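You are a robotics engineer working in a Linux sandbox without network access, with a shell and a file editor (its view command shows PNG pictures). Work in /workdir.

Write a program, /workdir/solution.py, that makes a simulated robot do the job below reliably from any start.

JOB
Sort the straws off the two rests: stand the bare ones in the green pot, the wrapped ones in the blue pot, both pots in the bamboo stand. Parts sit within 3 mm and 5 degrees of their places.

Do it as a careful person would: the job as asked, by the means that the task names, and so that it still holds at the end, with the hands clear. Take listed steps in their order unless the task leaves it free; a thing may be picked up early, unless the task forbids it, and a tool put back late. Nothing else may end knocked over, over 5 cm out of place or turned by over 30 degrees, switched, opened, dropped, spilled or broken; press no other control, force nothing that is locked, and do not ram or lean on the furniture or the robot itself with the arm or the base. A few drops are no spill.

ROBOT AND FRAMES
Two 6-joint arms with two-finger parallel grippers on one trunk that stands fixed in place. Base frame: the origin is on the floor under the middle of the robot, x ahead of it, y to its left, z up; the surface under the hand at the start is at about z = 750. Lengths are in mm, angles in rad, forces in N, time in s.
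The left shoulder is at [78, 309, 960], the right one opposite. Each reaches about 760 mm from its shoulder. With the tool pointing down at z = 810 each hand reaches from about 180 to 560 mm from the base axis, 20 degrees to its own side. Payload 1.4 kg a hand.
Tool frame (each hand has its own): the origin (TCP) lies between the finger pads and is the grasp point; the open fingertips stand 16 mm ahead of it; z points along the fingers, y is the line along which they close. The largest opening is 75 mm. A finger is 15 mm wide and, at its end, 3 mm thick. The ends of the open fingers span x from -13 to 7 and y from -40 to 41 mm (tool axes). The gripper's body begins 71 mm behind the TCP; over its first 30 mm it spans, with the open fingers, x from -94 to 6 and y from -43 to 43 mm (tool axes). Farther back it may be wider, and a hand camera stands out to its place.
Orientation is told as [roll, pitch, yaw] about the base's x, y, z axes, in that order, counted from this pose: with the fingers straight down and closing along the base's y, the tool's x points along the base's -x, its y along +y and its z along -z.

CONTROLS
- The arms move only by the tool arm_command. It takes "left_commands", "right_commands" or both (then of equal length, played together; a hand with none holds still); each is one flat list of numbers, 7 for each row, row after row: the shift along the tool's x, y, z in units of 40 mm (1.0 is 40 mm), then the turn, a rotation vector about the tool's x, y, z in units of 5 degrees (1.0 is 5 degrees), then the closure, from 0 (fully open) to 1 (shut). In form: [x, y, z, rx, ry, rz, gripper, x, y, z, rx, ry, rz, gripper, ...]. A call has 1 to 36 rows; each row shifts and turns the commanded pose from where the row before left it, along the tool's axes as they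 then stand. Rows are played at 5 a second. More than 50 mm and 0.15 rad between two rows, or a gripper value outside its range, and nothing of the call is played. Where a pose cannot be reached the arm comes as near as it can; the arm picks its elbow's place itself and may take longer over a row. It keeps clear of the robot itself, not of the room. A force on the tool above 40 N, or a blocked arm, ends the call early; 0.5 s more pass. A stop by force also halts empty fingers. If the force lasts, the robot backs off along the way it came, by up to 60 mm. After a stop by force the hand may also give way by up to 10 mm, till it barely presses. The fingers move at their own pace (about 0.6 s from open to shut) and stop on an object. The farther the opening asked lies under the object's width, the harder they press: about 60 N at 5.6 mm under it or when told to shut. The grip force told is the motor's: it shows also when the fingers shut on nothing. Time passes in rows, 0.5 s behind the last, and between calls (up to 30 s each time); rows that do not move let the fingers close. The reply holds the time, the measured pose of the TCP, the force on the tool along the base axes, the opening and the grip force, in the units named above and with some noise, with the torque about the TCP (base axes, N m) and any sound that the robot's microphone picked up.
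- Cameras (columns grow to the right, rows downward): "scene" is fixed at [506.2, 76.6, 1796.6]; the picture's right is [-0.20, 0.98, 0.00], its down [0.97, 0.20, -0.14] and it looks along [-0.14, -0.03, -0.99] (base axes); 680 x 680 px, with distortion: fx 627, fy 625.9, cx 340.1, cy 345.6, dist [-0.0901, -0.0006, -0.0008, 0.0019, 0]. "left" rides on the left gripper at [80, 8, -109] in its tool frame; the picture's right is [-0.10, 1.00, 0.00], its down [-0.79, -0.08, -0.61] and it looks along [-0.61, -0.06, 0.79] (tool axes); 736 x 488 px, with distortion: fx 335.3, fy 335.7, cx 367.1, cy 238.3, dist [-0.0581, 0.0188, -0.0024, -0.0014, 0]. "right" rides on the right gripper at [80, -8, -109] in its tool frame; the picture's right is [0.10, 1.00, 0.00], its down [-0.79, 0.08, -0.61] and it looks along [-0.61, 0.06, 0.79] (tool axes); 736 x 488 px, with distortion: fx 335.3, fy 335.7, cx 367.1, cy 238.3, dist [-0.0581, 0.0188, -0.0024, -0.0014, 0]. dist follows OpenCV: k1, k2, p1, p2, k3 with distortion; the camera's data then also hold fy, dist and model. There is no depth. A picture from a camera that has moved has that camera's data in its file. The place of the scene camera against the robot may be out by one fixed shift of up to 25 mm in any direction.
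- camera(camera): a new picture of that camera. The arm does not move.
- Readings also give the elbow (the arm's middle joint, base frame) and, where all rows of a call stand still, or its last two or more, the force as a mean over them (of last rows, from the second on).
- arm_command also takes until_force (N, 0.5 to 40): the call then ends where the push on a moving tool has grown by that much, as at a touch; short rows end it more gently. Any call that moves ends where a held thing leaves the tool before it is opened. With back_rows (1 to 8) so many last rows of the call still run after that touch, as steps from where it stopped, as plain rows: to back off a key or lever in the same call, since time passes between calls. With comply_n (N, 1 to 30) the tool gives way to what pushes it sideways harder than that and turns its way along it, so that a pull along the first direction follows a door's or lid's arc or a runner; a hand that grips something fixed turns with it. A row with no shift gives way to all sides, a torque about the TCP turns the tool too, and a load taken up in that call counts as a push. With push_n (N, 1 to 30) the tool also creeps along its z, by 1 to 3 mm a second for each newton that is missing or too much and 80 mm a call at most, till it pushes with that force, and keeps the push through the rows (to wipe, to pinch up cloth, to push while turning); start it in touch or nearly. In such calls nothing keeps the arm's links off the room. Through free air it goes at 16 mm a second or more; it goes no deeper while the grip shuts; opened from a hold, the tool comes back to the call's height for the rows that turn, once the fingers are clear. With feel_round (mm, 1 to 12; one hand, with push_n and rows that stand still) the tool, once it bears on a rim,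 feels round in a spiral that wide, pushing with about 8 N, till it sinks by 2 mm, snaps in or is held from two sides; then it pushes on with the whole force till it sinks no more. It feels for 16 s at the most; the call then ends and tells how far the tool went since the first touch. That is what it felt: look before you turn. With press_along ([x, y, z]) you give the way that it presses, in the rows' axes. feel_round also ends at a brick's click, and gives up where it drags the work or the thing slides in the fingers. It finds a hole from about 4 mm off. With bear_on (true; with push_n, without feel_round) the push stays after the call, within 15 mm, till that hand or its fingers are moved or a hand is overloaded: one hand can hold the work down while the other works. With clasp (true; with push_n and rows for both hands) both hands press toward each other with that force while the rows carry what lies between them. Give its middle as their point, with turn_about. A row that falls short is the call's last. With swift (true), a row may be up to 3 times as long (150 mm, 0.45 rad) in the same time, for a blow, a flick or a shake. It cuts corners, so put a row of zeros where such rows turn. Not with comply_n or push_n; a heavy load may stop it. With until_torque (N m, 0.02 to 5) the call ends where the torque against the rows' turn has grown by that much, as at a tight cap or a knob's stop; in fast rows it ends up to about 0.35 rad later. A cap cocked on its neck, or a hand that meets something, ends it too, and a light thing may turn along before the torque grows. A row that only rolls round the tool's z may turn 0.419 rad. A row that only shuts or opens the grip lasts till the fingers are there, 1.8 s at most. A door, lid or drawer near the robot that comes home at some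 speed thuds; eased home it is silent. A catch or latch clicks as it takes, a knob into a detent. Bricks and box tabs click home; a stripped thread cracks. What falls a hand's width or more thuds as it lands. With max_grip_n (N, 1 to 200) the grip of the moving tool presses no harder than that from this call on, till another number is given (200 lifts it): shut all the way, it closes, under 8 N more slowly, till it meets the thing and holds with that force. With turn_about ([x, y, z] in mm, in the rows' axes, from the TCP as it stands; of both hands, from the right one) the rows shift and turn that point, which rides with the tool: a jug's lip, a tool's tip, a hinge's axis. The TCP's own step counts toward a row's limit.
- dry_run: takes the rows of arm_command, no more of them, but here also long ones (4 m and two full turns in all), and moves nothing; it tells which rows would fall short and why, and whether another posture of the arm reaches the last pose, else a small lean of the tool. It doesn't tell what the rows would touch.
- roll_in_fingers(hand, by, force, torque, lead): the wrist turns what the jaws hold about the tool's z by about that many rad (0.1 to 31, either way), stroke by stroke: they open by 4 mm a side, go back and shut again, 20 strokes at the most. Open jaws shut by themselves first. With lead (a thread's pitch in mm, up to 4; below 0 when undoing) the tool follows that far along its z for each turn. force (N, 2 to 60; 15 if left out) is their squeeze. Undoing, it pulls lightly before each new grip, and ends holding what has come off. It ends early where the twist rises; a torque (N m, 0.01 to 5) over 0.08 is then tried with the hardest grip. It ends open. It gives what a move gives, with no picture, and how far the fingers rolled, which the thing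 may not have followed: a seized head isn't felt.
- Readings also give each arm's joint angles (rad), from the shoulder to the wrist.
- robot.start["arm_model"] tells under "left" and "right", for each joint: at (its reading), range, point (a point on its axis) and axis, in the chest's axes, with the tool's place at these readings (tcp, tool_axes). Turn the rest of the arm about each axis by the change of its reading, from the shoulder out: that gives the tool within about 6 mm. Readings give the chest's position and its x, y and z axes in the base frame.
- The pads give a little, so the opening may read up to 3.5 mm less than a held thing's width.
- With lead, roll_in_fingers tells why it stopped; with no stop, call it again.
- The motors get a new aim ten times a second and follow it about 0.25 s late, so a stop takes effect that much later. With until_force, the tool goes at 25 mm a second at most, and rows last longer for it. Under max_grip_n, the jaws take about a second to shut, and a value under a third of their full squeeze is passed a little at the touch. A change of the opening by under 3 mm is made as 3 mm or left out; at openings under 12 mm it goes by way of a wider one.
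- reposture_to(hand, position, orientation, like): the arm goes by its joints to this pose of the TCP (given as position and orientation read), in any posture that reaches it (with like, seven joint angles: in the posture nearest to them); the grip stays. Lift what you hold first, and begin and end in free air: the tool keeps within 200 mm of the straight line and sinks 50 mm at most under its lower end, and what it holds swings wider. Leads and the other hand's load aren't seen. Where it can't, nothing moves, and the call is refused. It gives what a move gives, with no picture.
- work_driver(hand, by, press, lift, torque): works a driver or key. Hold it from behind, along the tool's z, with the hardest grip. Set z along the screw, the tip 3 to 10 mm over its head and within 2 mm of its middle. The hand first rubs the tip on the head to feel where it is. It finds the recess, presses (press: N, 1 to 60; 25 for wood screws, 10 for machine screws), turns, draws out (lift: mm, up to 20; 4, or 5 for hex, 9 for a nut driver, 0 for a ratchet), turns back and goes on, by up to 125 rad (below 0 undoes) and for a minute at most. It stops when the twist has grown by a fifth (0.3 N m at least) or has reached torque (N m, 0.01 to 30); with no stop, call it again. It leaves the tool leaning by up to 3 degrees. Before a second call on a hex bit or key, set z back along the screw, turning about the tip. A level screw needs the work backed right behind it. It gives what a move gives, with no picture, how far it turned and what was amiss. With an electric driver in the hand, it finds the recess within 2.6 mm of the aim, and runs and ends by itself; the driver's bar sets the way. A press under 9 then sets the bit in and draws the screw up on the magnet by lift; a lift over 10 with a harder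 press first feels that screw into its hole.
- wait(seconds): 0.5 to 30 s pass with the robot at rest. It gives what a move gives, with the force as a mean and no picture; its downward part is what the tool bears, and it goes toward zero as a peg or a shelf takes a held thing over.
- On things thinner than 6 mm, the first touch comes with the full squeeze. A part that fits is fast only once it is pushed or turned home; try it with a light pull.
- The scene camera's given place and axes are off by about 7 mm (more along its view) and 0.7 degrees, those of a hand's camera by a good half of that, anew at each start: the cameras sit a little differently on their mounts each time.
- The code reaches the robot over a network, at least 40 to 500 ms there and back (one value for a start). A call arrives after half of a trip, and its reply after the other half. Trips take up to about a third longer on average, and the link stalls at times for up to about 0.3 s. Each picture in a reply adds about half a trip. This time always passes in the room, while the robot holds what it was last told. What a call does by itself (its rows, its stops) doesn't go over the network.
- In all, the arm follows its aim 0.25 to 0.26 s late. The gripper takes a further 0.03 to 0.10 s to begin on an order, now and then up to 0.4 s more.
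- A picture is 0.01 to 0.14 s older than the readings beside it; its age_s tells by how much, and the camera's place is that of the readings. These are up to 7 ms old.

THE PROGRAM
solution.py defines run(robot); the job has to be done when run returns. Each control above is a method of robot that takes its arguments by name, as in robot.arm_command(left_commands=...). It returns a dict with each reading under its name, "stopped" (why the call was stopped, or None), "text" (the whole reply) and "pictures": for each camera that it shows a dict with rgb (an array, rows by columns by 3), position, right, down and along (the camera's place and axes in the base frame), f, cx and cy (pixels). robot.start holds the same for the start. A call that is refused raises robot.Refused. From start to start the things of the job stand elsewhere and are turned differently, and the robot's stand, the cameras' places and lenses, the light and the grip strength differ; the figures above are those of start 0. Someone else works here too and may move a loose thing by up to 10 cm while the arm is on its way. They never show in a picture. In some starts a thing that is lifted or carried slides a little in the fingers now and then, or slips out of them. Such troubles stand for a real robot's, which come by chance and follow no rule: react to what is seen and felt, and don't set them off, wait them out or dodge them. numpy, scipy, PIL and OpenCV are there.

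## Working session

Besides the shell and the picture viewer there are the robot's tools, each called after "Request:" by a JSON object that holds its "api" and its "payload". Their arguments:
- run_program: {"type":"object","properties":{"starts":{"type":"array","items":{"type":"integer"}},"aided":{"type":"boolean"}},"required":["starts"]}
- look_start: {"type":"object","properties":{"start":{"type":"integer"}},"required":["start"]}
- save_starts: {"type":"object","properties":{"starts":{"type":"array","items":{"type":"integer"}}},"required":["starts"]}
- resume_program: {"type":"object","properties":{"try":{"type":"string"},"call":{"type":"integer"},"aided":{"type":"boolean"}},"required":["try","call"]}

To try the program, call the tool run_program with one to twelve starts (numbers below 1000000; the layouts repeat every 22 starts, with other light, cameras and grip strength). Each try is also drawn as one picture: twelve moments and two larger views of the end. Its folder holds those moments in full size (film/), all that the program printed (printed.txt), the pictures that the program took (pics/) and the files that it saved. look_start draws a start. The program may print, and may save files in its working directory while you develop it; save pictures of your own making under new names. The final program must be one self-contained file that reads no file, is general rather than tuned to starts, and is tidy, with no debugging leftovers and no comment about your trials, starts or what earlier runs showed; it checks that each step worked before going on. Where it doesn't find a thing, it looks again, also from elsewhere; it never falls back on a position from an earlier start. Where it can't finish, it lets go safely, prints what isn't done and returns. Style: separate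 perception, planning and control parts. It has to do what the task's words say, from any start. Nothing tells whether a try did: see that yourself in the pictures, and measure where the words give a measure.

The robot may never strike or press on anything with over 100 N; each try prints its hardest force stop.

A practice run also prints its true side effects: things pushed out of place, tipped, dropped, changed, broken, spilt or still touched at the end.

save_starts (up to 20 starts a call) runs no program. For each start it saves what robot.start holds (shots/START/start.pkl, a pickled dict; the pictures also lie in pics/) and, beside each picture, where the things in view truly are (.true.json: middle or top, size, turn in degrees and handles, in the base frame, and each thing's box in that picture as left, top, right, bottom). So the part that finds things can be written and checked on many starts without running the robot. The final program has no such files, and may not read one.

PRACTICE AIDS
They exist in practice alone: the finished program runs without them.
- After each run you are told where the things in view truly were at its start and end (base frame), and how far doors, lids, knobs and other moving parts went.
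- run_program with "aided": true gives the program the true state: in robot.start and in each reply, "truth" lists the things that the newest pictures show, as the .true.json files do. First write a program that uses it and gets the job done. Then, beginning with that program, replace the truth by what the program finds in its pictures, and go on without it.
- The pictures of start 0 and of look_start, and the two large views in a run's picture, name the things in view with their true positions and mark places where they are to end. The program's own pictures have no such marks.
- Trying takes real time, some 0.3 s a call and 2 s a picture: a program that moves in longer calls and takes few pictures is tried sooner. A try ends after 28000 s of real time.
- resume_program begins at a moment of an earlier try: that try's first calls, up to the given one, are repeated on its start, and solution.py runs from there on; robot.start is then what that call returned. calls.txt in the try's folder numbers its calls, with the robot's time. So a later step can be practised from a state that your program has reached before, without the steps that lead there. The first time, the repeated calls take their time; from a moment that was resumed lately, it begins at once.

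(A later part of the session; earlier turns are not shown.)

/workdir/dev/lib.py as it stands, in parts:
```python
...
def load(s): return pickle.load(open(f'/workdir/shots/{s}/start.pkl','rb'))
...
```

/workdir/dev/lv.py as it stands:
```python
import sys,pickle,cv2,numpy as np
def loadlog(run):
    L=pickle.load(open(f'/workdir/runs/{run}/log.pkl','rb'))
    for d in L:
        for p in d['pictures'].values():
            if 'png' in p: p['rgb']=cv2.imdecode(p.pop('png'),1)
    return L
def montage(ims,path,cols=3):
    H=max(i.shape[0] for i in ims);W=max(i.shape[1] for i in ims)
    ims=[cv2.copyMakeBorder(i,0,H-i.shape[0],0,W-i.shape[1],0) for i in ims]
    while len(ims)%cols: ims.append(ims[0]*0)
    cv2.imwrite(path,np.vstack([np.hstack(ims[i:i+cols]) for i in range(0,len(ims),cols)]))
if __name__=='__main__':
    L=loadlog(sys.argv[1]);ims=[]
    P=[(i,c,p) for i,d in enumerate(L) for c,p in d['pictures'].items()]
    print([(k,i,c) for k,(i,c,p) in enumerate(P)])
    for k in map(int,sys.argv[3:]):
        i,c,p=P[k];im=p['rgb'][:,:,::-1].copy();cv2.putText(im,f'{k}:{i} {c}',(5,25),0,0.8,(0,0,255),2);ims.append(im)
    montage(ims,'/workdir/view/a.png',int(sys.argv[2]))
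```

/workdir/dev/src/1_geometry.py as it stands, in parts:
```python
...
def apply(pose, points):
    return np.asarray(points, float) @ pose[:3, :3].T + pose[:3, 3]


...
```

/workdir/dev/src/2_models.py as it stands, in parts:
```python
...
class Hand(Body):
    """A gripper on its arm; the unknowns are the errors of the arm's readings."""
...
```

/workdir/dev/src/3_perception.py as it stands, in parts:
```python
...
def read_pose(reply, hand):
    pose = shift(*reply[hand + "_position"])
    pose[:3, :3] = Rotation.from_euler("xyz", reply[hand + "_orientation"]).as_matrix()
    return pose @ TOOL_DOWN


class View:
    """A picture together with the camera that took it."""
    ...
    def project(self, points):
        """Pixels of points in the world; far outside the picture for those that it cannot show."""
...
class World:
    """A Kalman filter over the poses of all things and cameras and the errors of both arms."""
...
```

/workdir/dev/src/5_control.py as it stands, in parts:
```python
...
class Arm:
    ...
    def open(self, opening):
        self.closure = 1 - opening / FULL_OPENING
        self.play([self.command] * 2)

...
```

Request:
{"api": "run_program", "payload": {"starts": [1,2,3,4,9,21], "aided": true}}

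```text
start 1: the program ran to its end; ended at 377 s after 174 calls; force stops 0; side effects: sort wrapped is still touched; picture: runs/007_start1/film.png
truly, at the start (base frame, mm): green paper pot middle [686.0, -57.0, 824.0], turned 60.0 degrees; bare straw middle [424.0, 193.0, 771.0], turned -89.0 degrees; bare straw middle [416.0, 286.0, 771.0], turned -89.0 degrees; bare straw middle [471.0, -308.0, 771.0], turned -75.0 degrees; bare straw middle [495.0, -397.0, 771.0], turned -75.0 degrees; bare straw middle [415.0, 131.0, 772.0], turned -89.0 degrees; bare straw middle [488.0, -335.0, 771.0], turned -75.0 degrees; bare straw middle [409.0, 224.0, 771.0], turned -89.0 degrees; blue paper pot middle [633.0, 74.0, 824.0], turned 47.0 degrees; sleeved straw middle [422.0, 255.0, 772.0], turned -89.0 degrees; sleeved straw middle [517.0, -423.0, 772.0], turned -75.0 degrees; sleeved straw middle [417.0, 162.0, 772.0], turned -89.0 degrees; sleeved straw middle [477.0, -274.0, 772.0], turned -75.0 degrees; sleeved straw middle [497.0, -365.0, 772.0], turned -75.0 degrees; bamboo stand middle [445.0, -30.0, 765.0], turned -90.0 degrees; straw rest middle [417.0, 208.0, 761.0], turned -89.0 degrees
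truly, at the end (base frame, mm): green paper pot middle [686.0, -57.0, 824.0], turned 60.0 degrees; bare straw middle [673.0, -77.0, 850.0], turned -106.0 degrees; bare straw middle [673.0, -68.0, 849.0], turned -116.0 degrees; bare straw middle [677.0, -55.0, 851.0], turned -64.0 degrees; bare straw middle [671.0, -59.0, 851.0], turned -76.0 degrees; bare straw middle [692.0, -82.0, 853.0], turned -110.0 degrees; bare straw middle [679.0, -64.0, 850.0], turned -85.0 degrees; bare straw middle [668.0, -53.0, 849.0], turned -120.0 degrees; blue paper pot middle [633.0, 74.0, 824.0], turned 47.0 degrees; sleeved straw middle [612.0, 82.0, 861.0], turned -110.0 degrees; sleeved straw middle [516.0, -424.0, 845.0], turned -73.0 degrees; sleeved straw middle [655.0, 61.0, 861.0], turned -111.0 degrees; sleeved straw middle [477.0, -274.0, 772.0], turned -75.0 degrees; sleeved straw middle [497.0, -365.0, 772.0], turned -75.0 degrees; straw rest middle [490.0, -351.0, 761.0], turned -75.0 degrees; bamboo stand middle [445.0, -30.0, 765.0], turned -90.0 degrees
Traceback (most recent call last):
  File "solution.py", line 1223, in run
    try: main(tap)
         ~~~~^^^^^
  File "solution.py", line 1175, in main
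    c,a,r=next(straw_releases(w,arm.hand,st,held,pot))
          ~~~~^^^^^^^^^^^^^^^^^^^^^^^^^^^^^^^^^^^^^^^^
StopIteration

start 2: the program ran to its end; ended at 607 s after 273 calls; force stops 0; side effects: none; picture: runs/007_start2/film.png
truly, at the start (base frame, mm): green paper pot middle [569.0, -91.0, 824.0], turned 127.0 degrees; bare straw middle [412.0, 224.0, 771.0], turned -89.0 degrees; bare straw middle [405.0, 317.0, 771.0], turned -89.0 degrees; bare straw middle [485.0, -295.0, 771.0], turned -109.0 degrees; bare straw middle [454.0, -382.0, 771.0], turned -109.0 degrees; bare straw middle [402.0, 162.0, 771.0], turned -89.0 degrees; bare straw middle [484.0, -327.0, 771.0], turned -109.0 degrees; bare straw middle [398.0, 255.0, 771.0], turned -89.0 degrees; blue paper pot middle [627.0, 36.0, 824.0], turned -156.0 degrees; sleeved straw middle [411.0, 286.0, 772.0], turned -89.0 degrees; sleeved straw middle [458.0, -416.0, 772.0], turned -109.0 degrees; sleeved straw middle [405.0, 193.0, 772.0], turned -89.0 degrees; sleeved straw middle [509.0, -270.0, 772.0], turned -109.0 degrees; sleeved straw middle [474.0, -356.0, 772.0], turned -109.0 degrees; straw rest middle [476.0, -341.0, 761.0], turned -109.0 degrees; bamboo stand middle [395.0, -30.0, 765.0], turned -90.0 degrees
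truly, at the end (base frame, mm): green paper pot middle [396.0, -93.0, 832.0], turned 122.0 degrees; bare straw middle [415.0, -96.0, 858.0], turned -138.0 degrees; bare straw middle [416.0, -85.0, 859.0], turned -141.0 degrees; bare straw middle [406.0, -96.0, 858.0], turned -79.0 degrees; bare straw middle [411.0, -78.0, 858.0], turned -76.0 degrees; bare straw middle [413.0, -109.0, 860.0], turned -134.0 degrees; bare straw middle [408.0, -86.0, 858.0], turned -86.0 degrees; bare straw middle [409.0, -102.0, 858.0], turned -135.0 degrees; blue paper pot middle [394.0, 32.0, 832.0], turned -165.0 degrees; sleeved straw middle [406.0, 15.0, 867.0], turned -129.0 degrees; sleeved straw middle [404.0, 50.0, 866.0], turned -72.0 degrees; sleeved straw middle [418.0, 19.0, 870.0], turned -130.0 degrees; sleeved straw middle [411.0, 38.0, 865.0], turned -68.0 degrees; sleeved straw middle [412.0, 47.0, 868.0], turned -79.0 degrees; straw rest middle [476.0, -341.0, 761.0], turned -109.0 degrees; straw rest middle [406.0, 239.0, 761.0], turned -89.0 degrees

start 3: the program ran to its end; ended at 518 s after 269 calls; force stops 0; side effects: none; picture: runs/007_start3/film.png
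truly, at the start (base frame, mm): green paper pot middle [563.0, -171.0, 824.0], turned -171.0 degrees; bare straw middle [481.0, 180.0, 771.0], turned -87.0 degrees; bare straw middle [469.0, 272.0, 771.0], turned -87.0 degrees; bare straw middle [424.0, -327.0, 771.0], turned -89.0 degrees; bare straw middle [426.0, -420.0, 771.0], turned -89.0 degrees; bare straw middle [474.0, 117.0, 771.0], turned -87.0 degrees; bare straw middle [435.0, -358.0, 771.0], turned -89.0 degrees; bare straw middle [465.0, 210.0, 771.0], turned -87.0 degrees; blue paper pot middle [695.0, -21.0, 824.0], turned 58.0 degrees; sleeved straw middle [476.0, 242.0, 772.0], turned -87.0 degrees; sleeved straw middle [441.0, -451.0, 772.0], turned -89.0 degrees; sleeved straw middle [475.0, 148.0, 772.0], turned -87.0 degrees; sleeved straw middle [438.0, -296.0, 772.0], turned -89.0 degrees; sleeved straw middle [435.0, -389.0, 772.0], turned -89.0 degrees; straw rest middle [432.0, -374.0, 761.0], turned -89.0 degrees; straw rest middle [473.0, 195.0, 761.0], turned -87.0 degrees
truly, at the end (base frame, mm): green paper pot middle [445.0, -142.0, 832.0], turned 179.0 degrees; bare straw middle [462.0, -159.0, 860.0], turned -158.0 degrees; bare straw middle [456.0, -153.0, 857.0], turned -152.0 degrees; bare straw middle [445.0, -157.0, 859.0], turned -80.0 degrees; bare straw middle [435.0, -154.0, 856.0], turned -88.0 degrees; bare straw middle [466.0, -153.0, 860.0], turned -145.0 degrees; bare straw middle [452.0, -159.0, 857.0], turned -58.0 degrees; bare straw middle [440.0, -161.0, 858.0], turned -127.0 degrees; blue paper pot middle [445.0, -15.0, 832.0], turned 53.0 degrees; sleeved straw middle [466.0, -9.0, 867.0], turned -138.0 degrees; sleeved straw middle [450.0, 6.0, 867.0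], turned -72.0 degrees; sleeved straw middle [468.0, -23.0, 869.0], turned -120.0 degrees; sleeved straw middle [457.0, -7.0, 867.0], turned -73.0 degrees; sleeved straw middle [455.0, 0.0, 866.0], turned -63.0 degrees; straw rest middle [432.0, -374.0, 761.0], turned -89.0 degrees

start 4: the program ran to its end; ended at 544 s after 270 calls; force stops 0; side effects: none; picture: runs/007_start4/film.png
truly, at the start (base frame, mm): green paper pot middle [589.0, -145.0, 824.0], turned 82.0 degrees; bare straw middle [429.0, 179.0, 771.0], turned -91.0 degrees; bare straw middle [425.0, 272.0, 771.0], turned -91.0 degrees; bare straw middle [424.0, -357.0, 771.0], turned -90.0 degrees; bare straw middle [423.0, -450.0, 771.0], turned -90.0 degrees; bare straw middle [416.0, 117.0, 771.0], turned -91.0 degrees; bare straw middle [433.0, -388.0, 771.0], turned -90.0 degrees; bare straw middle [415.0, 210.0, 771.0], turned -91.0 degrees; blue paper pot middle [579.0, -26.0, 824.0], turned -92.0 degrees; sleeved straw middle [429.0, 241.0, 772.0], turned -91.0 degrees; sleeved straw middle [438.0, -481.0, 772.0], turned -90.0 degrees; sleeved straw middle [420.0, 148.0, 772.0], turned -91.0 degrees; sleeved straw middle [438.0, -326.0, 772.0], turned -90.0 degrees; sleeved straw middle [434.0, -419.0, 772.0], turned -90.0 degrees; straw rest middle [431.0, -403.0, 761.0], turned -90.0 degrees; straw rest middle [423.0, 195.0, 761.0], turned -91.0 degrees
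truly, at the end (base frame, mm): green paper pot middle [393.0, -143.0, 832.0], turned 60.0 degrees; bare straw middle [410.0, -152.0, 857.0], turned -170.0 degrees; bare straw middle [411.0, -135.0, 858.0], turned -159.0 degrees; bare straw middle [395.0, -139.0, 860.0], turned -120.0 degrees; bare straw middle [398.0, -132.0, 859.0], turned -96.0 degrees; bare straw middle [404.0, -160.0, 859.0], turned -158.0 degrees; bare straw middle [402.0, -137.0, 858.0], turned -97.0 degrees; bare straw middle [404.0, -128.0, 857.0], turned -170.0 degrees; blue paper pot middle [396.0, -19.0, 832.0], turned -92.0 degrees; sleeved straw middle [402.0, -38.0, 866.0], turned -127.0 degrees; sleeved straw middle [409.0, -1.0, 867.0], turned -63.0 degrees; sleeved straw middle [414.0, -37.0, 870.0], turned -122.0 degrees; sleeved straw middle [402.0, -11.0, 868.0], turned -45.0 degrees; sleeved straw middle [411.0, -9.0, 866.0], turned -65.0 degrees; straw rest middle [431.0, -404.0, 761.0], turned -90.0 degrees

start 9: the program ran to its end; ended at 377 s after 168 calls; force stops 0; side effects: sort wrapped is still touched; picture: runs/007_start9/film.png
truly, at the start (base frame, mm): green paper pot middle [623.0, -72.0, 824.0], turned 38.0 degrees; bare straw middle [471.0, 280.0, 771.0], turned -89.0 degrees; bare straw middle [462.0, 373.0, 771.0], turned -89.0 degrees; bare straw middle [488.0, -294.0, 771.0], turned -119.0 degrees; bare straw middle [443.0, -375.0, 771.0], turned -119.0 degrees; bare straw middle [462.0, 218.0, 771.0], turned -89.0 degrees; bare straw middle [482.0, -326.0, 771.0], turned -119.0 degrees; bare straw middle [456.0, 311.0, 771.0], turned -89.0 degrees; blue paper pot middle [683.0, 71.0, 824.0], turned 164.0 degrees; sleeved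 straw middle [468.0, 342.0, 772.0], turned -89.0 degrees; sleeved straw middle [441.0, -410.0, 772.0], turned -119.0 degrees; sleeved straw middle [464.0, 249.0, 772.0], turned -89.0 degrees; sleeved straw middle [516.0, -274.0, 772.0], turned -119.0 degrees; sleeved straw middle [467.0, -353.0, 772.0], turned -119.0 degrees; straw rest middle [464.0, 296.0, 761.0], turned -89.0 degrees; straw rest middle [472.0, -338.0, 761.0], turned -119.0 degrees
truly, at the end (base frame, mm): green paper pot middle [623.0, -72.0, 824.0], turned 38.0 degrees; bare straw middle [617.0, -91.0, 849.0], turned -118.0 degrees; bare straw middle [636.0, -77.0, 850.0], turned -121.0 degrees; bare straw middle [628.0, -80.0, 850.0], turned -72.0 degrees; bare straw middle [626.0, -95.0, 852.0], turned -68.0 degrees; bare straw middle [643.0, -87.0, 852.0], turned -120.0 degrees; bare straw middle [625.0, -87.0, 851.0], turned -67.0 degrees; bare straw middle [634.0, -87.0, 849.0], turned -120.0 degrees; blue paper pot middle [680.0, 72.0, 824.0], turned 164.0 degrees; sleeved straw middle [705.0, 64.0, 862.0], turned -107.0 degrees; sleeved straw middle [441.0, -409.0, 831.0], turned -120.0 degrees; sleeved straw middle [695.0, 60.0, 857.0], turned -109.0 degrees; sleeved straw middle [516.0, -274.0, 772.0], turned -119.0 degrees; sleeved straw middle [467.0, -353.0, 772.0], turned -119.0 degrees; straw rest middle [472.0, -338.0, 761.0], turned -119.0 degrees; straw rest middle [464.0, 296.0, 761.0], turned -89.0 degrees
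Traceback (most recent call last):
  File "solution.py", line 1223, in run
    try: main(tap)
         ~~~~^^^^^
  File "solution.py", line 1175, in main
    c,a,r=next(straw_releases(w,arm.hand,st,held,pot))
          ~~~~^^^^^^^^^^^^^^^^^^^^^^^^^^^^^^^^^^^^^^^^
StopIteration

start 21: the program ran to its end; ended at 520 s after 263 calls; force stops 0; side effects: none; picture: runs/007_start21/film.png
truly, at the start (base frame, mm): green paper pot middle [648.0, -99.0, 824.0], turned 165.0 degrees; bare straw middle [458.0, 199.0, 771.0], turned -91.0 degrees; bare straw middle [452.0, 292.0, 771.0], turned -91.0 degrees; bare straw middle [485.0, -277.0, 771.0], turned -83.0 degrees; bare straw middle [496.0, -370.0, 771.0], turned -83.0 degrees; bare straw middle [446.0, 137.0, 772.0], turned -91.0 degrees; bare straw middle [498.0, -307.0, 771.0], turned -83.0 degrees; bare straw middle [444.0, 230.0, 771.0], turned -91.0 degrees; blue paper pot middle [680.0, 35.0, 824.0], turned 110.0 degrees; sleeved straw middle [457.0, 261.0, 772.0], turned -91.0 degrees; sleeved straw middle [514.0, -399.0, 772.0], turned -83.0 degrees; sleeved straw middle [450.0, 168.0, 772.0], turned -91.0 degrees; sleeved straw middle [496.0, -245.0, 772.0], turned -83.0 degrees; sleeved straw middle [502.0, -338.0, 772.0], turned -83.0 degrees; straw rest middle [451.0, 214.0, 761.0], turned -91.0 degrees; straw rest middle [497.0, -323.0, 761.0], turned -83.0 degrees
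truly, at the end (base frame, mm): green paper pot middle [443.0, -93.0, 832.0], turned 164.0 degrees; bare straw middle [453.0, -114.0, 860.0], turned -144.0 degrees; bare straw middle [448.0, -108.0, 857.0], turned -139.0 degrees; bare straw middle [450.0, -81.0, 856.0], turned -53.0 degrees; bare straw middle [458.0, -82.0, 857.0], turned -80.0 degrees; bare straw middle [464.0, -104.0, 860.0], turned -125.0 degrees; bare straw middle [447.0, -75.0, 857.0], turned -88.0 degrees; bare straw middle [441.0, -110.0, 857.0], turned -141.0 degrees; blue paper pot middle [444.0, 33.0, 832.0], turned 102.0 degrees; sleeved straw middle [464.0, 32.0, 866.0], turned -125.0 degrees; sleeved straw middle [458.0, 22.0, 868.0], turned -91.0 degrees; sleeved straw middle [464.0, 16.0, 870.0], turned -113.0 degrees; sleeved straw middle [456.0, 30.0, 870.0], turned -71.0 degrees; sleeved straw middle [455.0, 51.0, 867.0], turned -81.0 degrees; straw rest middle [497.0, -323.0, 761.0], turned -83.0 degrees
```

```bash
cd /workdir; for s in 1 2 3 4 9 21; do echo "== $s"; grep -E "TROUBLE|#|no plan|no hold|no view" runs/007_start$s/dev.txt | cut -c1-250; grep -E "^width [0-9.]+ [0-9.]+$" runs/007_start$s/dev.txt | awk '{printf "%s/%s ",$2,$3}'; echo; grep "^drop" runs/007_start$s/dev.txt | awk '{printf "%.0f ",$2}'; echo; done; python - <<'E'
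import re,numpy as np
for s in (1,2,3,4,9,21):
    o=[]
    for l in open(f'/workdir/runs/007_start{s}/dev.txt'):
        m=re.search(r"expect \[(.*?)\] \[\('.*?', \[(.*?)\].*\] \[(\d+)\] ([\d.e-]+)",l)
        if m:
            e=np.array(m[1].split(),float);t=np.array(m[2].split(','),float);o.append('%d,%d,%d/%d'%(*(t-e),min(int(m[3]),180-int(m[3]))-float(m[4])))
        elif 'expect' in l: o.append('?')
    print(s,o)
E
grep -E "pot miss|^width [0-9]{2}" runs/007_start*/dev.txt | cut -c10-75
```

```text
== 1
6.5/8.8 6.5/9.2 6.5/8.7 6.5/8.3 6.5/8.6 5.9/21.7 6.8/4.1 6.5/23.7 7.0/10.3 6.5/39.3 
31 70 68 71 75 67 69 6 42 
== 2
   # 29 None ["right hand out of reach, approached as far as the arm can: row 8 (row 8: the arm would meet the robot's body; short by 17.0 mm and 0.017 rad)"]
   # 58 None ['heard: thud']
6.4/9.2 6.4/9.4 6.4/8.7 6.6/7.5 6.4/9.1 6.6/8.2 6.4/9.1 6.6/42.5 6.7/24.2 6.6/28.5 6.9/10.4 7.0/6.9 
27 79 79 76 68 69 70 4 51 39 46 51 
== 3
6.5/8.6 6.0/21.5 6.5/8.5 6.5/7.7 6.5/7.2 6.5/8.4 6.5/8.6 6.7/25.5 6.5/37.8 6.7/24.1 6.5/37.6 6.5/38.6 
32 69 69 71 68 74 74 5 59 51 43 43 
== 4
   # 29 None ["right hand out of reach, approached as far as the arm can: row 5 (row 5: the arm would meet the robot's body; short by 6.0 mm and 0.0 rad)"]
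6.4/8.2 6.4/8.3 6.4/8.6 6.4/8.8 6.4/8.0 6.4/8.8 6.4/8.0 6.4/26.4 7.0/9.8 6.4/40.8 6.4/41.4 6.4/26.5 
24 75 74 75 68 68 69 9 39 46 41 41 
== 9
6.5/7.9 6.5/8.2 6.5/8.8 6.5/8.3 6.0/22.2 6.5/7.7 6.5/8.8 6.5/38.7 6.5/40.1 7.2/8.8 
28 69 68 73 68 71 70 9 42 
== 21
6.4/8.7 6.4/8.8 6.4/9.7 6.4/9.7 6.7/3.6 6.7/6.9 6.4/9.1 6.4/28.6 6.4/44.0 6.4/43.0 6.4/29.0 7.0/9.8 
27 70 69 69 73 69 71 9 52 63 56 57 
1 ['-4,8,-5/0', '-3,8,4/0', '-2,8,-7/0', '-1,9,-2/0', '-6,7,-8/0', '-4,4,2/0', '0,7,-8/-3', '-5,8,-3/0', '-3,8,7/1']
2 ['8,10,-7/0', '7,9,3/0', '7,10,-12/0', '8,10,-4/0', '7,5,-8/0', '7,4,2/0', '8,6,-6/0', '8,10,0/0', '8,10,8/0', '8,8,7/0', '8,8,0/0', '10,7,6/0']
3 ['1,3,-4/0', '1,2,5/0', '0,4,-7/0', '0,4,0/0', '-3,-1,-5/0', '-1,-1,3/0', '-1,-2,-6/0', '0,6,-1/0', '-1,4,5/0', '-1,0,8/0', '-1,0,5/0', '0,0,8/0']
4 ['3,0,-4/0', '2,0,8/0', '4,0,-8/0', '5,1,-1/0', '2,-2,-8/0', '2,-2,1/0', '0,-3,-7/0', '4,0,0/0', '5,0,5/0', '1,0,10/0', '4,-3,4/0', '3,0,9/0']
9 ['-6,-6,-6/0', '-5,-3,4/0', '-6,-5,-8/0', '-4,-5,-2/0', '-6,-8,-9/0', '-5,-9,2/0', '-9,-9,-4/0', '-12,-5,0/5', '-3,-7,5/0']
21 ['0,2,-3/0', '2,2,2/0', '0,2,-12/0', '0,3,0/0', '-1,0,-9/0', '-1,-1,4/0', '-2,-1,-5/0', '1,3,-2/0', '1,4,4/0', '-5,1,7/2', '0,1,2/0', '0,0,7/0']
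start2/dev.txt:pot miss [ 0.9 -0.   0.2] 0.68 [('green p', [569.0,
start2/dev.txt:width 65.1 [('green p', [570.0, -91.0, 824.0], [82.
start2/dev.txt:width 65.0 None [ 557.8 -100.5  788.3] [ 0.8  0.4 5
start2/dev.txt:pot miss [2.1 1.3 0.3] 0.5 [('green p', [396.0, -93
start2/dev.txt:width 65.3 [('green p', [396.0, -93.0, 832.0], [82.
start2/dev.txt:width 65.3 None [614.5  25.9 784.7] [ 0.9 -0.4 57. 
start21/dev.txt:pot miss [ 1.5  0.3 -0.3] 0.6296296296296297 [('gr
start21/dev.txt:width 63.4 [('green p', [650.0, -98.0, 825.0], [82
start21/dev.txt:width 63.4 None [643.6 -99.9 784.1] [ 1.2  0.7 57.
start21/dev.txt:pot miss [0.8 1.6 0. ] 0.6060606060606061 [('green
start21/dev.txt:width 62.4 [('green p', [443.0, -93.0, 832.0], [82
start21/dev.txt:width 61.1 None [676.2  33.8 785.4] [ 0.7 -0.2 57.
start3/dev.txt:pot miss [-0.6  0.8  0.9] 0.5416666666666666 [('gre
start3/dev.txt:width 65.3 [('green p', [566.0, -171.0, 824.0], [82
start3/dev.txt:width 65.3 None [ 561.7 -172.5  787.7] [ 0.6  0.2 5
start3/dev.txt:pot miss [ 5.7 -0.9  0.8] 0.52 [('green p', [445.0,
start3/dev.txt:width 65.8 [('green p', [445.0, -142.0, 832.0], [82
start3/dev.txt:width 65.3 None [690.8 -22.7 780.9] [ 1.2 -0.4 57. 
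start4/dev.txt:pot miss [ 2.5  0.9 -0.8] 0.68 [('green p', [591.0,
start4/dev.txt:width 65.2 [('green p', [591.0, -145.0, 824.0], [82
start4/dev.txt:width 65.0 None [ 582.4 -144.2  786. ] [ 0.6  0.2 5
start4/dev.txt:pot miss [ 3.4 -0.5  0.1] 0.4583333333333333 [('gre
start4/dev.txt:width 64.7 [('green p', [393.0, -143.0, 832.0], [82
start4/dev.txt:width 64.7 None [570.2 -23.6 782.2] [ 1.3 -0.8 57. 
```

```bash
cd /workdir/dev; python - <<'E'
from lib import *
for s in (2,4):
    L=loadlog(f'007_start{s}');d=L[29];T=read_pose(d,'right');print(T[:3,3],d['right_orientation'],apply(T,Hand.LENS.corners).min(0),d['right_joint angles'])
d=load(0);w=World(d);v=View(d['pictures']['scene'],w.cameras['scene'])
im=d['pictures']['scene']['rgb'][:,:,::-1].copy()
for z,c in((880,(0,0,255)),):
    cv2.polylines(im,[v.project(np.array([[-90,-380,z],[110,-380,z],[110,380,z],[-90,380,z]],float)+[25,5,0]).astype(np.int32)],True,c)
cv2.imwrite('/workdir/view/a.png',im[:380])
E
```

```text
[ 236.7 -159.1  910.2] [0.096, -0.775, 0.567] [  98.41 -269.66  918.3 ] [0.623, -0.752, 0.0, 2.726, 0.391, 1.513, 0.04]
[ 258.1 -182.7  934.2] [0.02, -0.737, 0.534] [ 113.88 -282.21  948.83] [0.515, -0.7, 0.0, 2.59, 0.515, 1.538, -0.014]
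```

View /workdir/view/a.png

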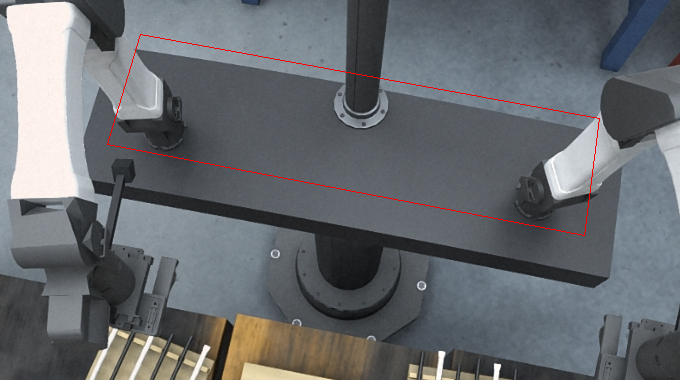

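```bash
cd /workdir/dev && wc -l src/*.py x1.py harness.py lib.py && cat src/1_geometry.py src/2_models.py
```

```text
  186 src/1_geometry.py
  251 src/2_models.py
  369 src/3_perception.py
  217 src/4_planning.py
  101 src/5_control.py
   75 x1.py
   24 harness.py
   26 lib.py
 1249 total
"""Sort straws into two pots and stand the pots in the bamboo stand.

The parts of the file, in order: geometry, models of the things, perception,
planning, control and the task. Lengths are in mm and angles in rad.
"""
import functools
import itertools

import cv2
import numpy as np
from scipy.ndimage import gaussian_filter1d, map_coordinates, maximum_filter1d
from scipy.spatial import ConvexHull
from scipy.spatial.transform import Rotation

# ============================================================================
# Geometry: poses, convex shapes and the arms' kinematics
# ============================================================================

TABLE = 750.0
DEG = np.pi / 180
UP = np.array([0.0, 0.0, 1.0])
HANDS = ("left", "right")
SIDE = {"left": 1, "right": -1}
TOOL_DOWN = np.diag([-1.0, 1.0, -1.0, 1.0])
FULL_OPENING = 75.0
JOINT_LOW = np.array([-2.583, -1.536, 0.52, -1.536, 0.035, -2.059])  # the elbow stays a little bent
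JOINT_HIGH = np.array([3.019, 2.059, 3.054, 1.536, 3.107, 2.059])


def unit(vector):
    return vector / (np.linalg.norm(vector, axis=-1, keepdims=True) + 1e-12)


def shift(x=0.0, y=0.0, z=0.0):
    pose = np.eye(4)
    pose[:3, 3] = x, y, z
    return pose


def turn(axis, angle):
    i, j = {"x": (1, 2), "y": (2, 0), "z": (0, 1)}[axis]
    pose = np.eye(4)
    pose[i, i] = pose[j, j] = np.cos(angle)
    pose[j, i] = np.sin(angle)
    pose[i, j] = -pose[j, i]
    return pose


def inverse(pose):
    result = np.eye(4)
    result[:3, :3] = pose[:3, :3].T
    result[:3, 3] = -pose[:3, :3].T @ pose[:3, 3]
    return result


def apply(pose, points):
    return np.asarray(points, float) @ pose[:3, :3].T + pose[:3, 3]


def from_twist(twist):
    """The pose given by a rotation vector and a shift."""
    pose = shift(*twist[3:])
    pose[:3, :3] = Rotation.from_rotvec(twist[:3]).as_matrix()
    return pose


def to_twist(pose):
    return np.r_[Rotation.from_matrix(pose[:3, :3]).as_rotvec(), pose[:3, 3]]


def from_axes(axes, origin):
    pose = shift(*origin)
    pose[:3, :3] = Rotation.from_matrix(np.transpose(axes)).as_matrix()
    return pose


def between(first, second, share):
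    return first @ from_twist(to_twist(inverse(first) @ second) * share)


def tool_pose(point, heading, pitch):
    """Fingers down at pitch 0, level along the heading at a quarter turn."""
    return shift(*point) @ turn("z", heading) @ turn("y", -pitch) @ TOOL_DOWN


def bearing(vector):
    return np.arctan2(vector[1], vector[0])


def box(xs, ys, zs):
    return np.array(list(itertools.product(xs, ys, zs)), float)


def ring(radius, height, angles):
    return np.stack([radius * np.cos(angles), radius * np.sin(angles), np.full(len(angles), height)], 1)


def rings(*levels):
    """Corners of a round shape about z, from (radius, height) pairs."""
    return np.vstack([ring(radius, height, np.arange(16) * np.pi / 8) for radius, height in levels])


class Convex:
    """A convex solid, kept as its corners and its bounding planes."""

    def __init__(self, corners):
        self.corners = np.asarray(corners, float)
        self.planes = np.unique(ConvexHull(self.corners).equations.round(5), axis=0)

    def heights(self, points):
        return points @ self.planes[:, :3].T + self.planes[:, 3]

    def distance(self, points):
        """Never more than the true distance; negative inside."""
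        return self.heights(points).max(-1)

    def blocks(self, points, eye, margin):
        """Which lines of sight from the eye to the points cross the solid, grown by the margin."""
        start = self.heights(eye) - margin
        slope = self.heights(points) - margin - start
        crossing = -start / np.where(abs(slope) < 1e-9, 1e-9, slope)
        enter = np.where(slope < 0, crossing, 0).max(-1)
        leave = np.where(slope >= 0, crossing, 1).min(-1)
        return np.maximum(enter, 0) < np.minimum(leave, 1)


# What the readings miss, with its spread: joint offsets, place and tilt of the arm's base,
# sag of three joints, link lengths, and a remainder at the tool that changes with the posture.
OFFSET, BASE, SAG, LINK, REMAINDER = slice(0, 6), slice(6, 11), slice(11, 14), slice(14, 17), slice(17, 23)
ERROR_SPREAD = np.r_[np.array([0.5, 1.5, 3.5, 2.0, 1.2, 2.5]) * DEG, 12, 5, 5, 0.3 * DEG, 0.7 * DEG,
                     np.array([0.7, 0.7, 0.5]) * DEG, 1.5, 1.5, 1.5, np.full(3, 0.15 * DEG), np.full(3, 0.6)]
NO_ERROR = np.zeros(len(ERROR_SPREAD))


def arm_base(side):
    return np.array([60.0, 300.0 * side, 960.0])


def arm_frames(side, joints, error=NO_ERROR):
    """Frames of the shoulder, the elbow, the wrist and the tool."""
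    levers = np.sin(np.cumsum(joints[1:4]))
    q = joints + error[OFFSET]
    q[1:4] += error[SAG] * levers
    base, link = error[BASE], error[LINK]
    shoulder = (shift(*(arm_base(side) + base[:3])) @ turn("x", base[3]) @ turn("y", base[4])
                @ turn("z", -side * q[0]) @ shift(20) @ turn("y", q[1]))
    elbow = shoulder @ shift(z=264 + link[0]) @ turn("y", q[2] - np.pi / 2)
    wrist = elbow @ shift(245 + link[1], 0, 60) @ turn("y", q[3] - np.pi / 2)
    tool = (wrist @ shift(z=-74) @ turn("x", side * (q[4] - np.pi / 2)) @ turn("z", side * q[5])
            @ shift(-44, 0, link[2] - 166.3) @ TOOL_DOWN)
    if error[REMAINDER].any():
        tool = tool @ from_twist(error[REMAINDER])
    return shoulder, elbow, wrist, tool


def ideal_joints(side, pose):
    """Joint angles of an arm without errors for a tool pose, or None beyond its reach."""
    centre = apply(pose, [-44, 0, -166.3]) - arm_base(side)
    azimuth = bearing(centre)
    wrist = turn("z", -azimuth) @ pose @ TOOL_DOWN
    pitch = np.arctan2(wrist[0, 2], wrist[2, 2])
    out = np.hypot(centre[0], centre[1]) - 20 + 74 * np.sin(pitch)
    rise = centre[2] + 74 * np.cos(pitch)
    upper, fore, span = 264.0, np.hypot(245, 60), np.hypot(out, rise)
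    if not 50 < span < upper + fore:
        return None
    shoulder = np.arctan2(out, rise) - np.arccos((upper ** 2 + span ** 2 - fore ** 2) / (2 * upper * span))
    elbow = np.arccos((span ** 2 - upper ** 2 - fore ** 2) / (2 * upper * fore)) + np.arctan2(60, 245)
    return np.array([-side * azimuth, shoulder, elbow, pitch + np.pi - shoulder - elbow,
                     np.pi / 2 - side * np.arcsin(np.clip(wrist[1, 2], -1, 1)),
                     side * np.arctan2(wrist[1, 0], wrist[1, 1])])


def solve_joints(side, pose, error, margin=0.06):
    """Joint readings at which the tool truly has the pose, or None outside the joints' range."""
    aim = shift(*-error[BASE][:3]) @ pose
    for _ in range(3):
        joints = ideal_joints(side, aim)
        if joints is None:
            return None
        joints = joints - error[OFFSET]
        aim = pose @ inverse(arm_frames(side, joints, error)[3]) @ aim
    inside = (joints > JOINT_LOW + margin).all() and (joints < JOINT_HIGH - margin).all()
    return joints if inside else None


# ============================================================================
# Models of the things: their solids, and the edges that they show in a picture
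# ============================================================================

GREY, WHITE, GREEN, BLUE = range(4)  # picture channels in which edges are sought


def edge_rows(points, tangents, brighter, channel):
    """One row for each edge point: place, direction, way to the brighter side, channel."""
    columns = [np.broadcast_to(column, points.shape) for column in (points, tangents, brighter)]
    return np.hstack(columns + [np.full((len(points), 1), channel)])


def line_edge(start, end, count, brighter, channel=GREY):
    start, end = np.array(start, float), np.array(end, float)
    points = start + (np.arange(count)[:, None] + 0.5) / count * (end - start)
    return edge_rows(points, unit(end - start), np.array(brighter, float), channel)


def arc_edge(centre, radius, angles, outward, upward, channel=GREY):
    out = ring(1.0, 0.0, angles)
    return edge_rows(centre + radius * out, np.cross(UP, out), outward * out + upward * UP, channel)


class Body:
    """Something rigid whose pose in its parent's frame is estimated."""

    size = 6
    parts = ()

    def __init__(self, name, state, parent=None):
        self.name, self.state, self.parent = name, state, parent

    @property
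    def pose(self):
        return self.state if self.parent is None else self.parent.pose @ self.state

    @property
    def place(self):
        return self.pose[:3, 3]

    def lineage(self):
        return [self] + ([] if self.parent is None else self.parent.lineage())

    def moved(self, state, step):
        pose = shift(*(state[:3, 3] + step[3:]))
        pose[:3, :3] = Rotation.from_rotvec(step[:3]).as_matrix() @ state[:3, :3]
        return pose

    def motion(self):
        """The body's turn and shift, along the world's axes, for a unit step of each of its unknowns."""
        return np.eye(6) if self.parent is None else np.kron(np.eye(2), self.parent.pose[:3, :3])

    def edges(self, eye):
        return np.zeros((0, 10))

    def distance(self, points):
        local = apply(inverse(self.pose), points)
        return np.min([part.distance(local) for part in self.parts], axis=0)


class Stand(Body):
    """The bamboo block; x runs along it."""

    HALF_LENGTH, HALF_WIDTH, HEIGHT = 124.9, 51.8, 30.0
    HOLE_OFFSET, HOLE_RADIUS, HOLE_FLOOR = 62.4, 32.4, 8.0
    PATTERN_HEIGHT, PATTERN_TURNS = HEIGHT, np.arange(0, 180, 4) * DEG
    parts = (Convex(box((-HALF_LENGTH, HALF_LENGTH), (-HALF_WIDTH, HALF_WIDTH), (0, HEIGHT))),)

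    def holes(self):
        """Middles of the two holes' floors, from right to left."""
        holes = apply(self.pose, [[way * self.HOLE_OFFSET, 0, self.HOLE_FLOOR] for way in (-1, 1)])
        return holes[np.argsort(holes[:, 1])]

    def edges(self, eye):
        x, y, z = self.HALF_LENGTH, self.HALF_WIDTH, self.HEIGHT
        rows = []
        for way in (-1, 1):
            rows += [line_edge([5 - x, way * y, z], [x - 5, way * y, z], 24, [0, -way, 0]),
                     line_edge([way * x, 5 - y, z], [way * x, y - 5, z], 12, [-way, 0, 0]),
                     arc_edge([way * self.HOLE_OFFSET, 0, z], self.HOLE_RADIUS, np.arange(24) * np.pi / 12, 1, 0)]
        return np.vstack(rows)

    @classmethod
    def pattern(cls, x, y):
        """Brightness from above, and where it counts."""
        outside = np.maximum(abs(x) - cls.HALF_LENGTH, abs(y) - cls.HALF_WIDTH)
        hole = np.hypot(abs(x) - cls.HOLE_OFFSET, y) < cls.HOLE_RADIUS
        return (outside < 0) * (1 - 0.45 * hole), outside < 14


class Rest(Body):
    """A plate with two notched ribs; the straws lie along its y."""

    HALF_X, HALF_Y, PLATE = 94.9, 84.9, 5.7
    RIB_OFFSET, RIB_HALF, RIB_TOP = 65.0, 3.9, 22.0
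    NOTCHES, STRAW_HEIGHT = 31.0 * (np.arange(6) - 2.5), 21.8
    PATTERN_HEIGHT, PATTERN_TURNS = 10.0, np.arange(0, 180, 4) * DEG
    parts = (Convex(box((-HALF_X, HALF_X), (-HALF_Y, HALF_Y), (0, PLATE))),
             Convex(box((-HALF_X, HALF_X), (RIB_OFFSET - RIB_HALF, RIB_OFFSET + RIB_HALF), (0, RIB_TOP))),
             Convex(box((-HALF_X, HALF_X), (-RIB_OFFSET - RIB_HALF, RIB_HALF - RIB_OFFSET), (0, RIB_TOP))))

    def edges(self, eye):
        x, y, z = self.HALF_X, self.HALF_Y, self.PLATE
        rows = []
        for way in (-1, 1):
            if way * eye[0] < x:
                rows.append(line_edge([way * x, -50, z], [way * x, 50, z], 10, [-way, 0, 0]))
            if way * eye[1] < y + 0.3 * eye[2]:
                rows.append(line_edge([8 - x, way * y, z], [x - 8, way * y, z], 22, [0, -way, 0]))
            for tooth, flank in itertools.product(self.NOTCHES[1:] - 15.5, (-1, 1)):
                rib = way * self.RIB_OFFSET + flank * self.RIB_HALF
                rows.append(line_edge([tooth - 7, rib, self.RIB_TOP], [tooth + 7, rib, self.RIB_TOP], 2, [0, -flank, 0]))
        points = np.vstack(rows)
        shaded = self.parts[1].blocks(points[:, :3], eye, 1.5) | self.parts[2].blocks(points[:, :3], eye, 1.5)
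        return points[~shaded | (points[:, 2] > z)]

    @classmethod
    def pattern(cls, x, y):
        outside = np.maximum(abs(x) - cls.HALF_X, abs(y) - cls.HALF_Y)
        notch = abs(x[..., None] - cls.NOTCHES).min(-1) < 8
        rib = abs(abs(y) - cls.RIB_OFFSET) < cls.RIB_HALF
        return (outside < 0) * (1 + 0.4 * rib), (outside < 14) & ~notch


class Pot(Body):
    """A tapered paper pot; its origin is the middle of its foot."""

    FOOT_RADIUS, TOP_RADIUS, RIM_RADIUS, HEIGHT, FLOOR = 28.06, 40.2, 41.2, 148.4, 4.0
    BAND = (9.4, 135.7)
    PATTERN_HEIGHT, PATTERN_TURNS = HEIGHT, (0.0,)
    parts = (Convex(rings((FOOT_RADIUS, 0), (RIM_RADIUS, HEIGHT))),)

    def __init__(self, name, state, parent=None):
        super().__init__(name, state, parent)
        self.colour, self.straws = None, []

    @classmethod
    def radius(cls, height):
        return cls.FOOT_RADIUS + (cls.TOP_RADIUS - cls.FOOT_RADIUS) * height / cls.HEIGHT

    def edges(self, eye):
        facing, ratio = bearing(eye), self.radius(eye[2]) / np.hypot(eye[0], eye[1])
        rows = [np.zeros((0, 10))]
        if self.colour is not None and ratio < 0.7:
            half = np.arccos(ratio)
            for out in ring(1.0, 0.0, facing + np.array([-half, half])):
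                low, high = (out * self.radius(z) + z * UP for z in (15, 128))
                rows.append(line_edge(low, high, 14, -out, self.colour))
            angles = facing + np.linspace(-0.7, 0.7, 10) * half
            for height, upward in zip(self.BAND, (1, -1)):
                if abs(eye[2] - height) < 2 * np.hypot(eye[0], eye[1]):
                    rows.append(arc_edge(height * UP, self.radius(height), angles, 0, upward, self.colour))
        if eye[2] > self.HEIGHT + 30:
            angles = facing + np.pi + np.linspace(-1, 1, 32) * (1.3 if eye[2] < 600 else 3.04)
            rows.append(arc_edge(self.HEIGHT * UP, self.RIM_RADIUS, angles, -1, 0, WHITE))
        return np.vstack(rows)

    @classmethod
    def pattern(cls, x, y):
        outside = np.hypot(x, y) - cls.RIM_RADIUS
        return (outside < 0) * (1 + 0.5 * (outside > -5)), (outside < 12) & (outside > -18)


class Straw(Body):
    """A bare (black) or wrapped (white) straw along its own z."""

    def __init__(self, wrapped, state, parent=None):
        super().__init__("wrapped straw" if wrapped else "bare straw", state, parent)
        self.wrapped = wrapped
        self.radius, self.half = (3.9, 110.0) if wrapped else (3.4, 100.0)
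        self.parts = (Convex(rings((self.radius, -self.half), (self.radius, self.half))),)

    @property
    def axis(self):
        return self.pose[:3, 2]

    def ends(self):
        return apply(self.pose, [-self.half * UP, self.half * UP])

    def edges(self, eye):
        across = unit(np.cross(UP, eye))
        brighter, channel = (-1, WHITE) if self.wrapped else (1, GREY)
        reach = 56 if isinstance(self.parent, Rest) else self.half - 14
        return np.vstack([line_edge(out * self.radius - reach * UP, out * self.radius + reach * UP,
                                    int(reach / 7), brighter * out, channel) for out in (across, -across)])


class Fingers(Body):
    """The outline of the fully open fingers, from which a hand camera's mount is measured."""

    # Stretches of one finger's outline (x, y beyond its pad, z), points on each, way to the background.
    OUTLINE = (((5.4, -0.2, 14.7), (5.8, 2.7, 15.4), 2, (0, 0, 1)),
               ((5.8, 2.7, 15.4), (5.9, 7.6, -12.0), 8, (0, 1, 0)),
               ((5.9, 7.6, -12.0), (6.0, 22.1, -46.9), 12, (0, 1, 0)),
               ((1.0, 0.1, 15.2), (-5.4, 0.1, 14.8), 2, (0, -1, 0)),
               ((-5.4, 0.1, 14.8), (-19.4, 0.2, -0.7), 8, (0, -1, 0)),
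               ((-19.4, 0.2, -0.7), (-49.2, 2.4, -32.6), 8, (0, -1, 0)))

    def edges(self, eye):
        pad = np.array([0, FULL_OPENING / 2, 0])
        return np.vstack([line_edge((pad + start) * mirror, (pad + end) * mirror, count, mirror * way)
                          for start, end, count, way in self.OUTLINE
                          for mirror in np.array([[1, 1, 1], [1, -1, 1]])])


class Hand(Body):
    """A gripper on its arm; the unknowns are the errors of the arm's readings."""

    size = len(ERROR_SPREAD)
    # One finger in two convex pieces (x, y beyond its pad, z).
    FINGER = (np.vstack([box((6.5, -8), (0, 3), (16,)), box((6.5, -31), (0, 8), (-12,))]),
              np.vstack([box((6.5, -31), (0, 8), (-12,)), box((6.5, -52), (0, 17), (-33,)),
                         box((6.5, -92), (0, 26), (-54, -66))]))
    BODY = Convex(box((8, -96), (-52, 52), (-55, -82)))
    MOTORS = Convex(box((-12, -76), (-32, 32), (-82, -200)))
    LENS = Convex(apply(shift(80, 0, -109) @ turn("y", -37.6 * DEG), box((-12, 12), (-21, 21), (-22, 1))))
    STALK = Convex(box((-12, 80), (-12, 12), (-124, -112)))
    UPPER_ARM = Convex(box((-40, 40), (-45, 45), (-30, 300)))
    FOREARM = Convex(box((-35, 285), (-45, 45), (-35, 100)))
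    WRIST = Convex(box((-45, 45), (-45, 45), (-110, 35)))

    def __init__(self, name):
        super().__init__(name, NO_ERROR)
        self.side, self.joints, self.opening = SIDE[name], None, FULL_OPENING

    @property
    def pose(self):
        return arm_frames(self.side, self.joints, self.state)[3]

    @property
    def parts(self):
        return self.fingers(self.opening) + [self.BODY, self.MOTORS, self.LENS, self.STALK]

    @classmethod
    def fingers(cls, opening):
        return [Convex((piece + [0, opening / 2, 0]) * [1, way, 1]) for piece in cls.FINGER for way in (1, -1)]

    def links(self, joints):
        """The arm's links, each as a pose and a solid."""
        return list(zip(arm_frames(self.side, joints, self.state), (self.UPPER_ARM, self.FOREARM, self.WRIST)))

    def moved(self, state, step):
        return state + step

    def motion(self):
        pose, steps = self.pose, np.diag(ERROR_SPREAD * 1e-3)
        twists = [to_twist(inverse(pose) @ arm_frames(self.side, self.joints, self.state + step)[3]) for step in steps]
        return np.kron(np.eye(2), pose[:3, :3]) @ np.transpose(twists) / np.diag(steps)
```

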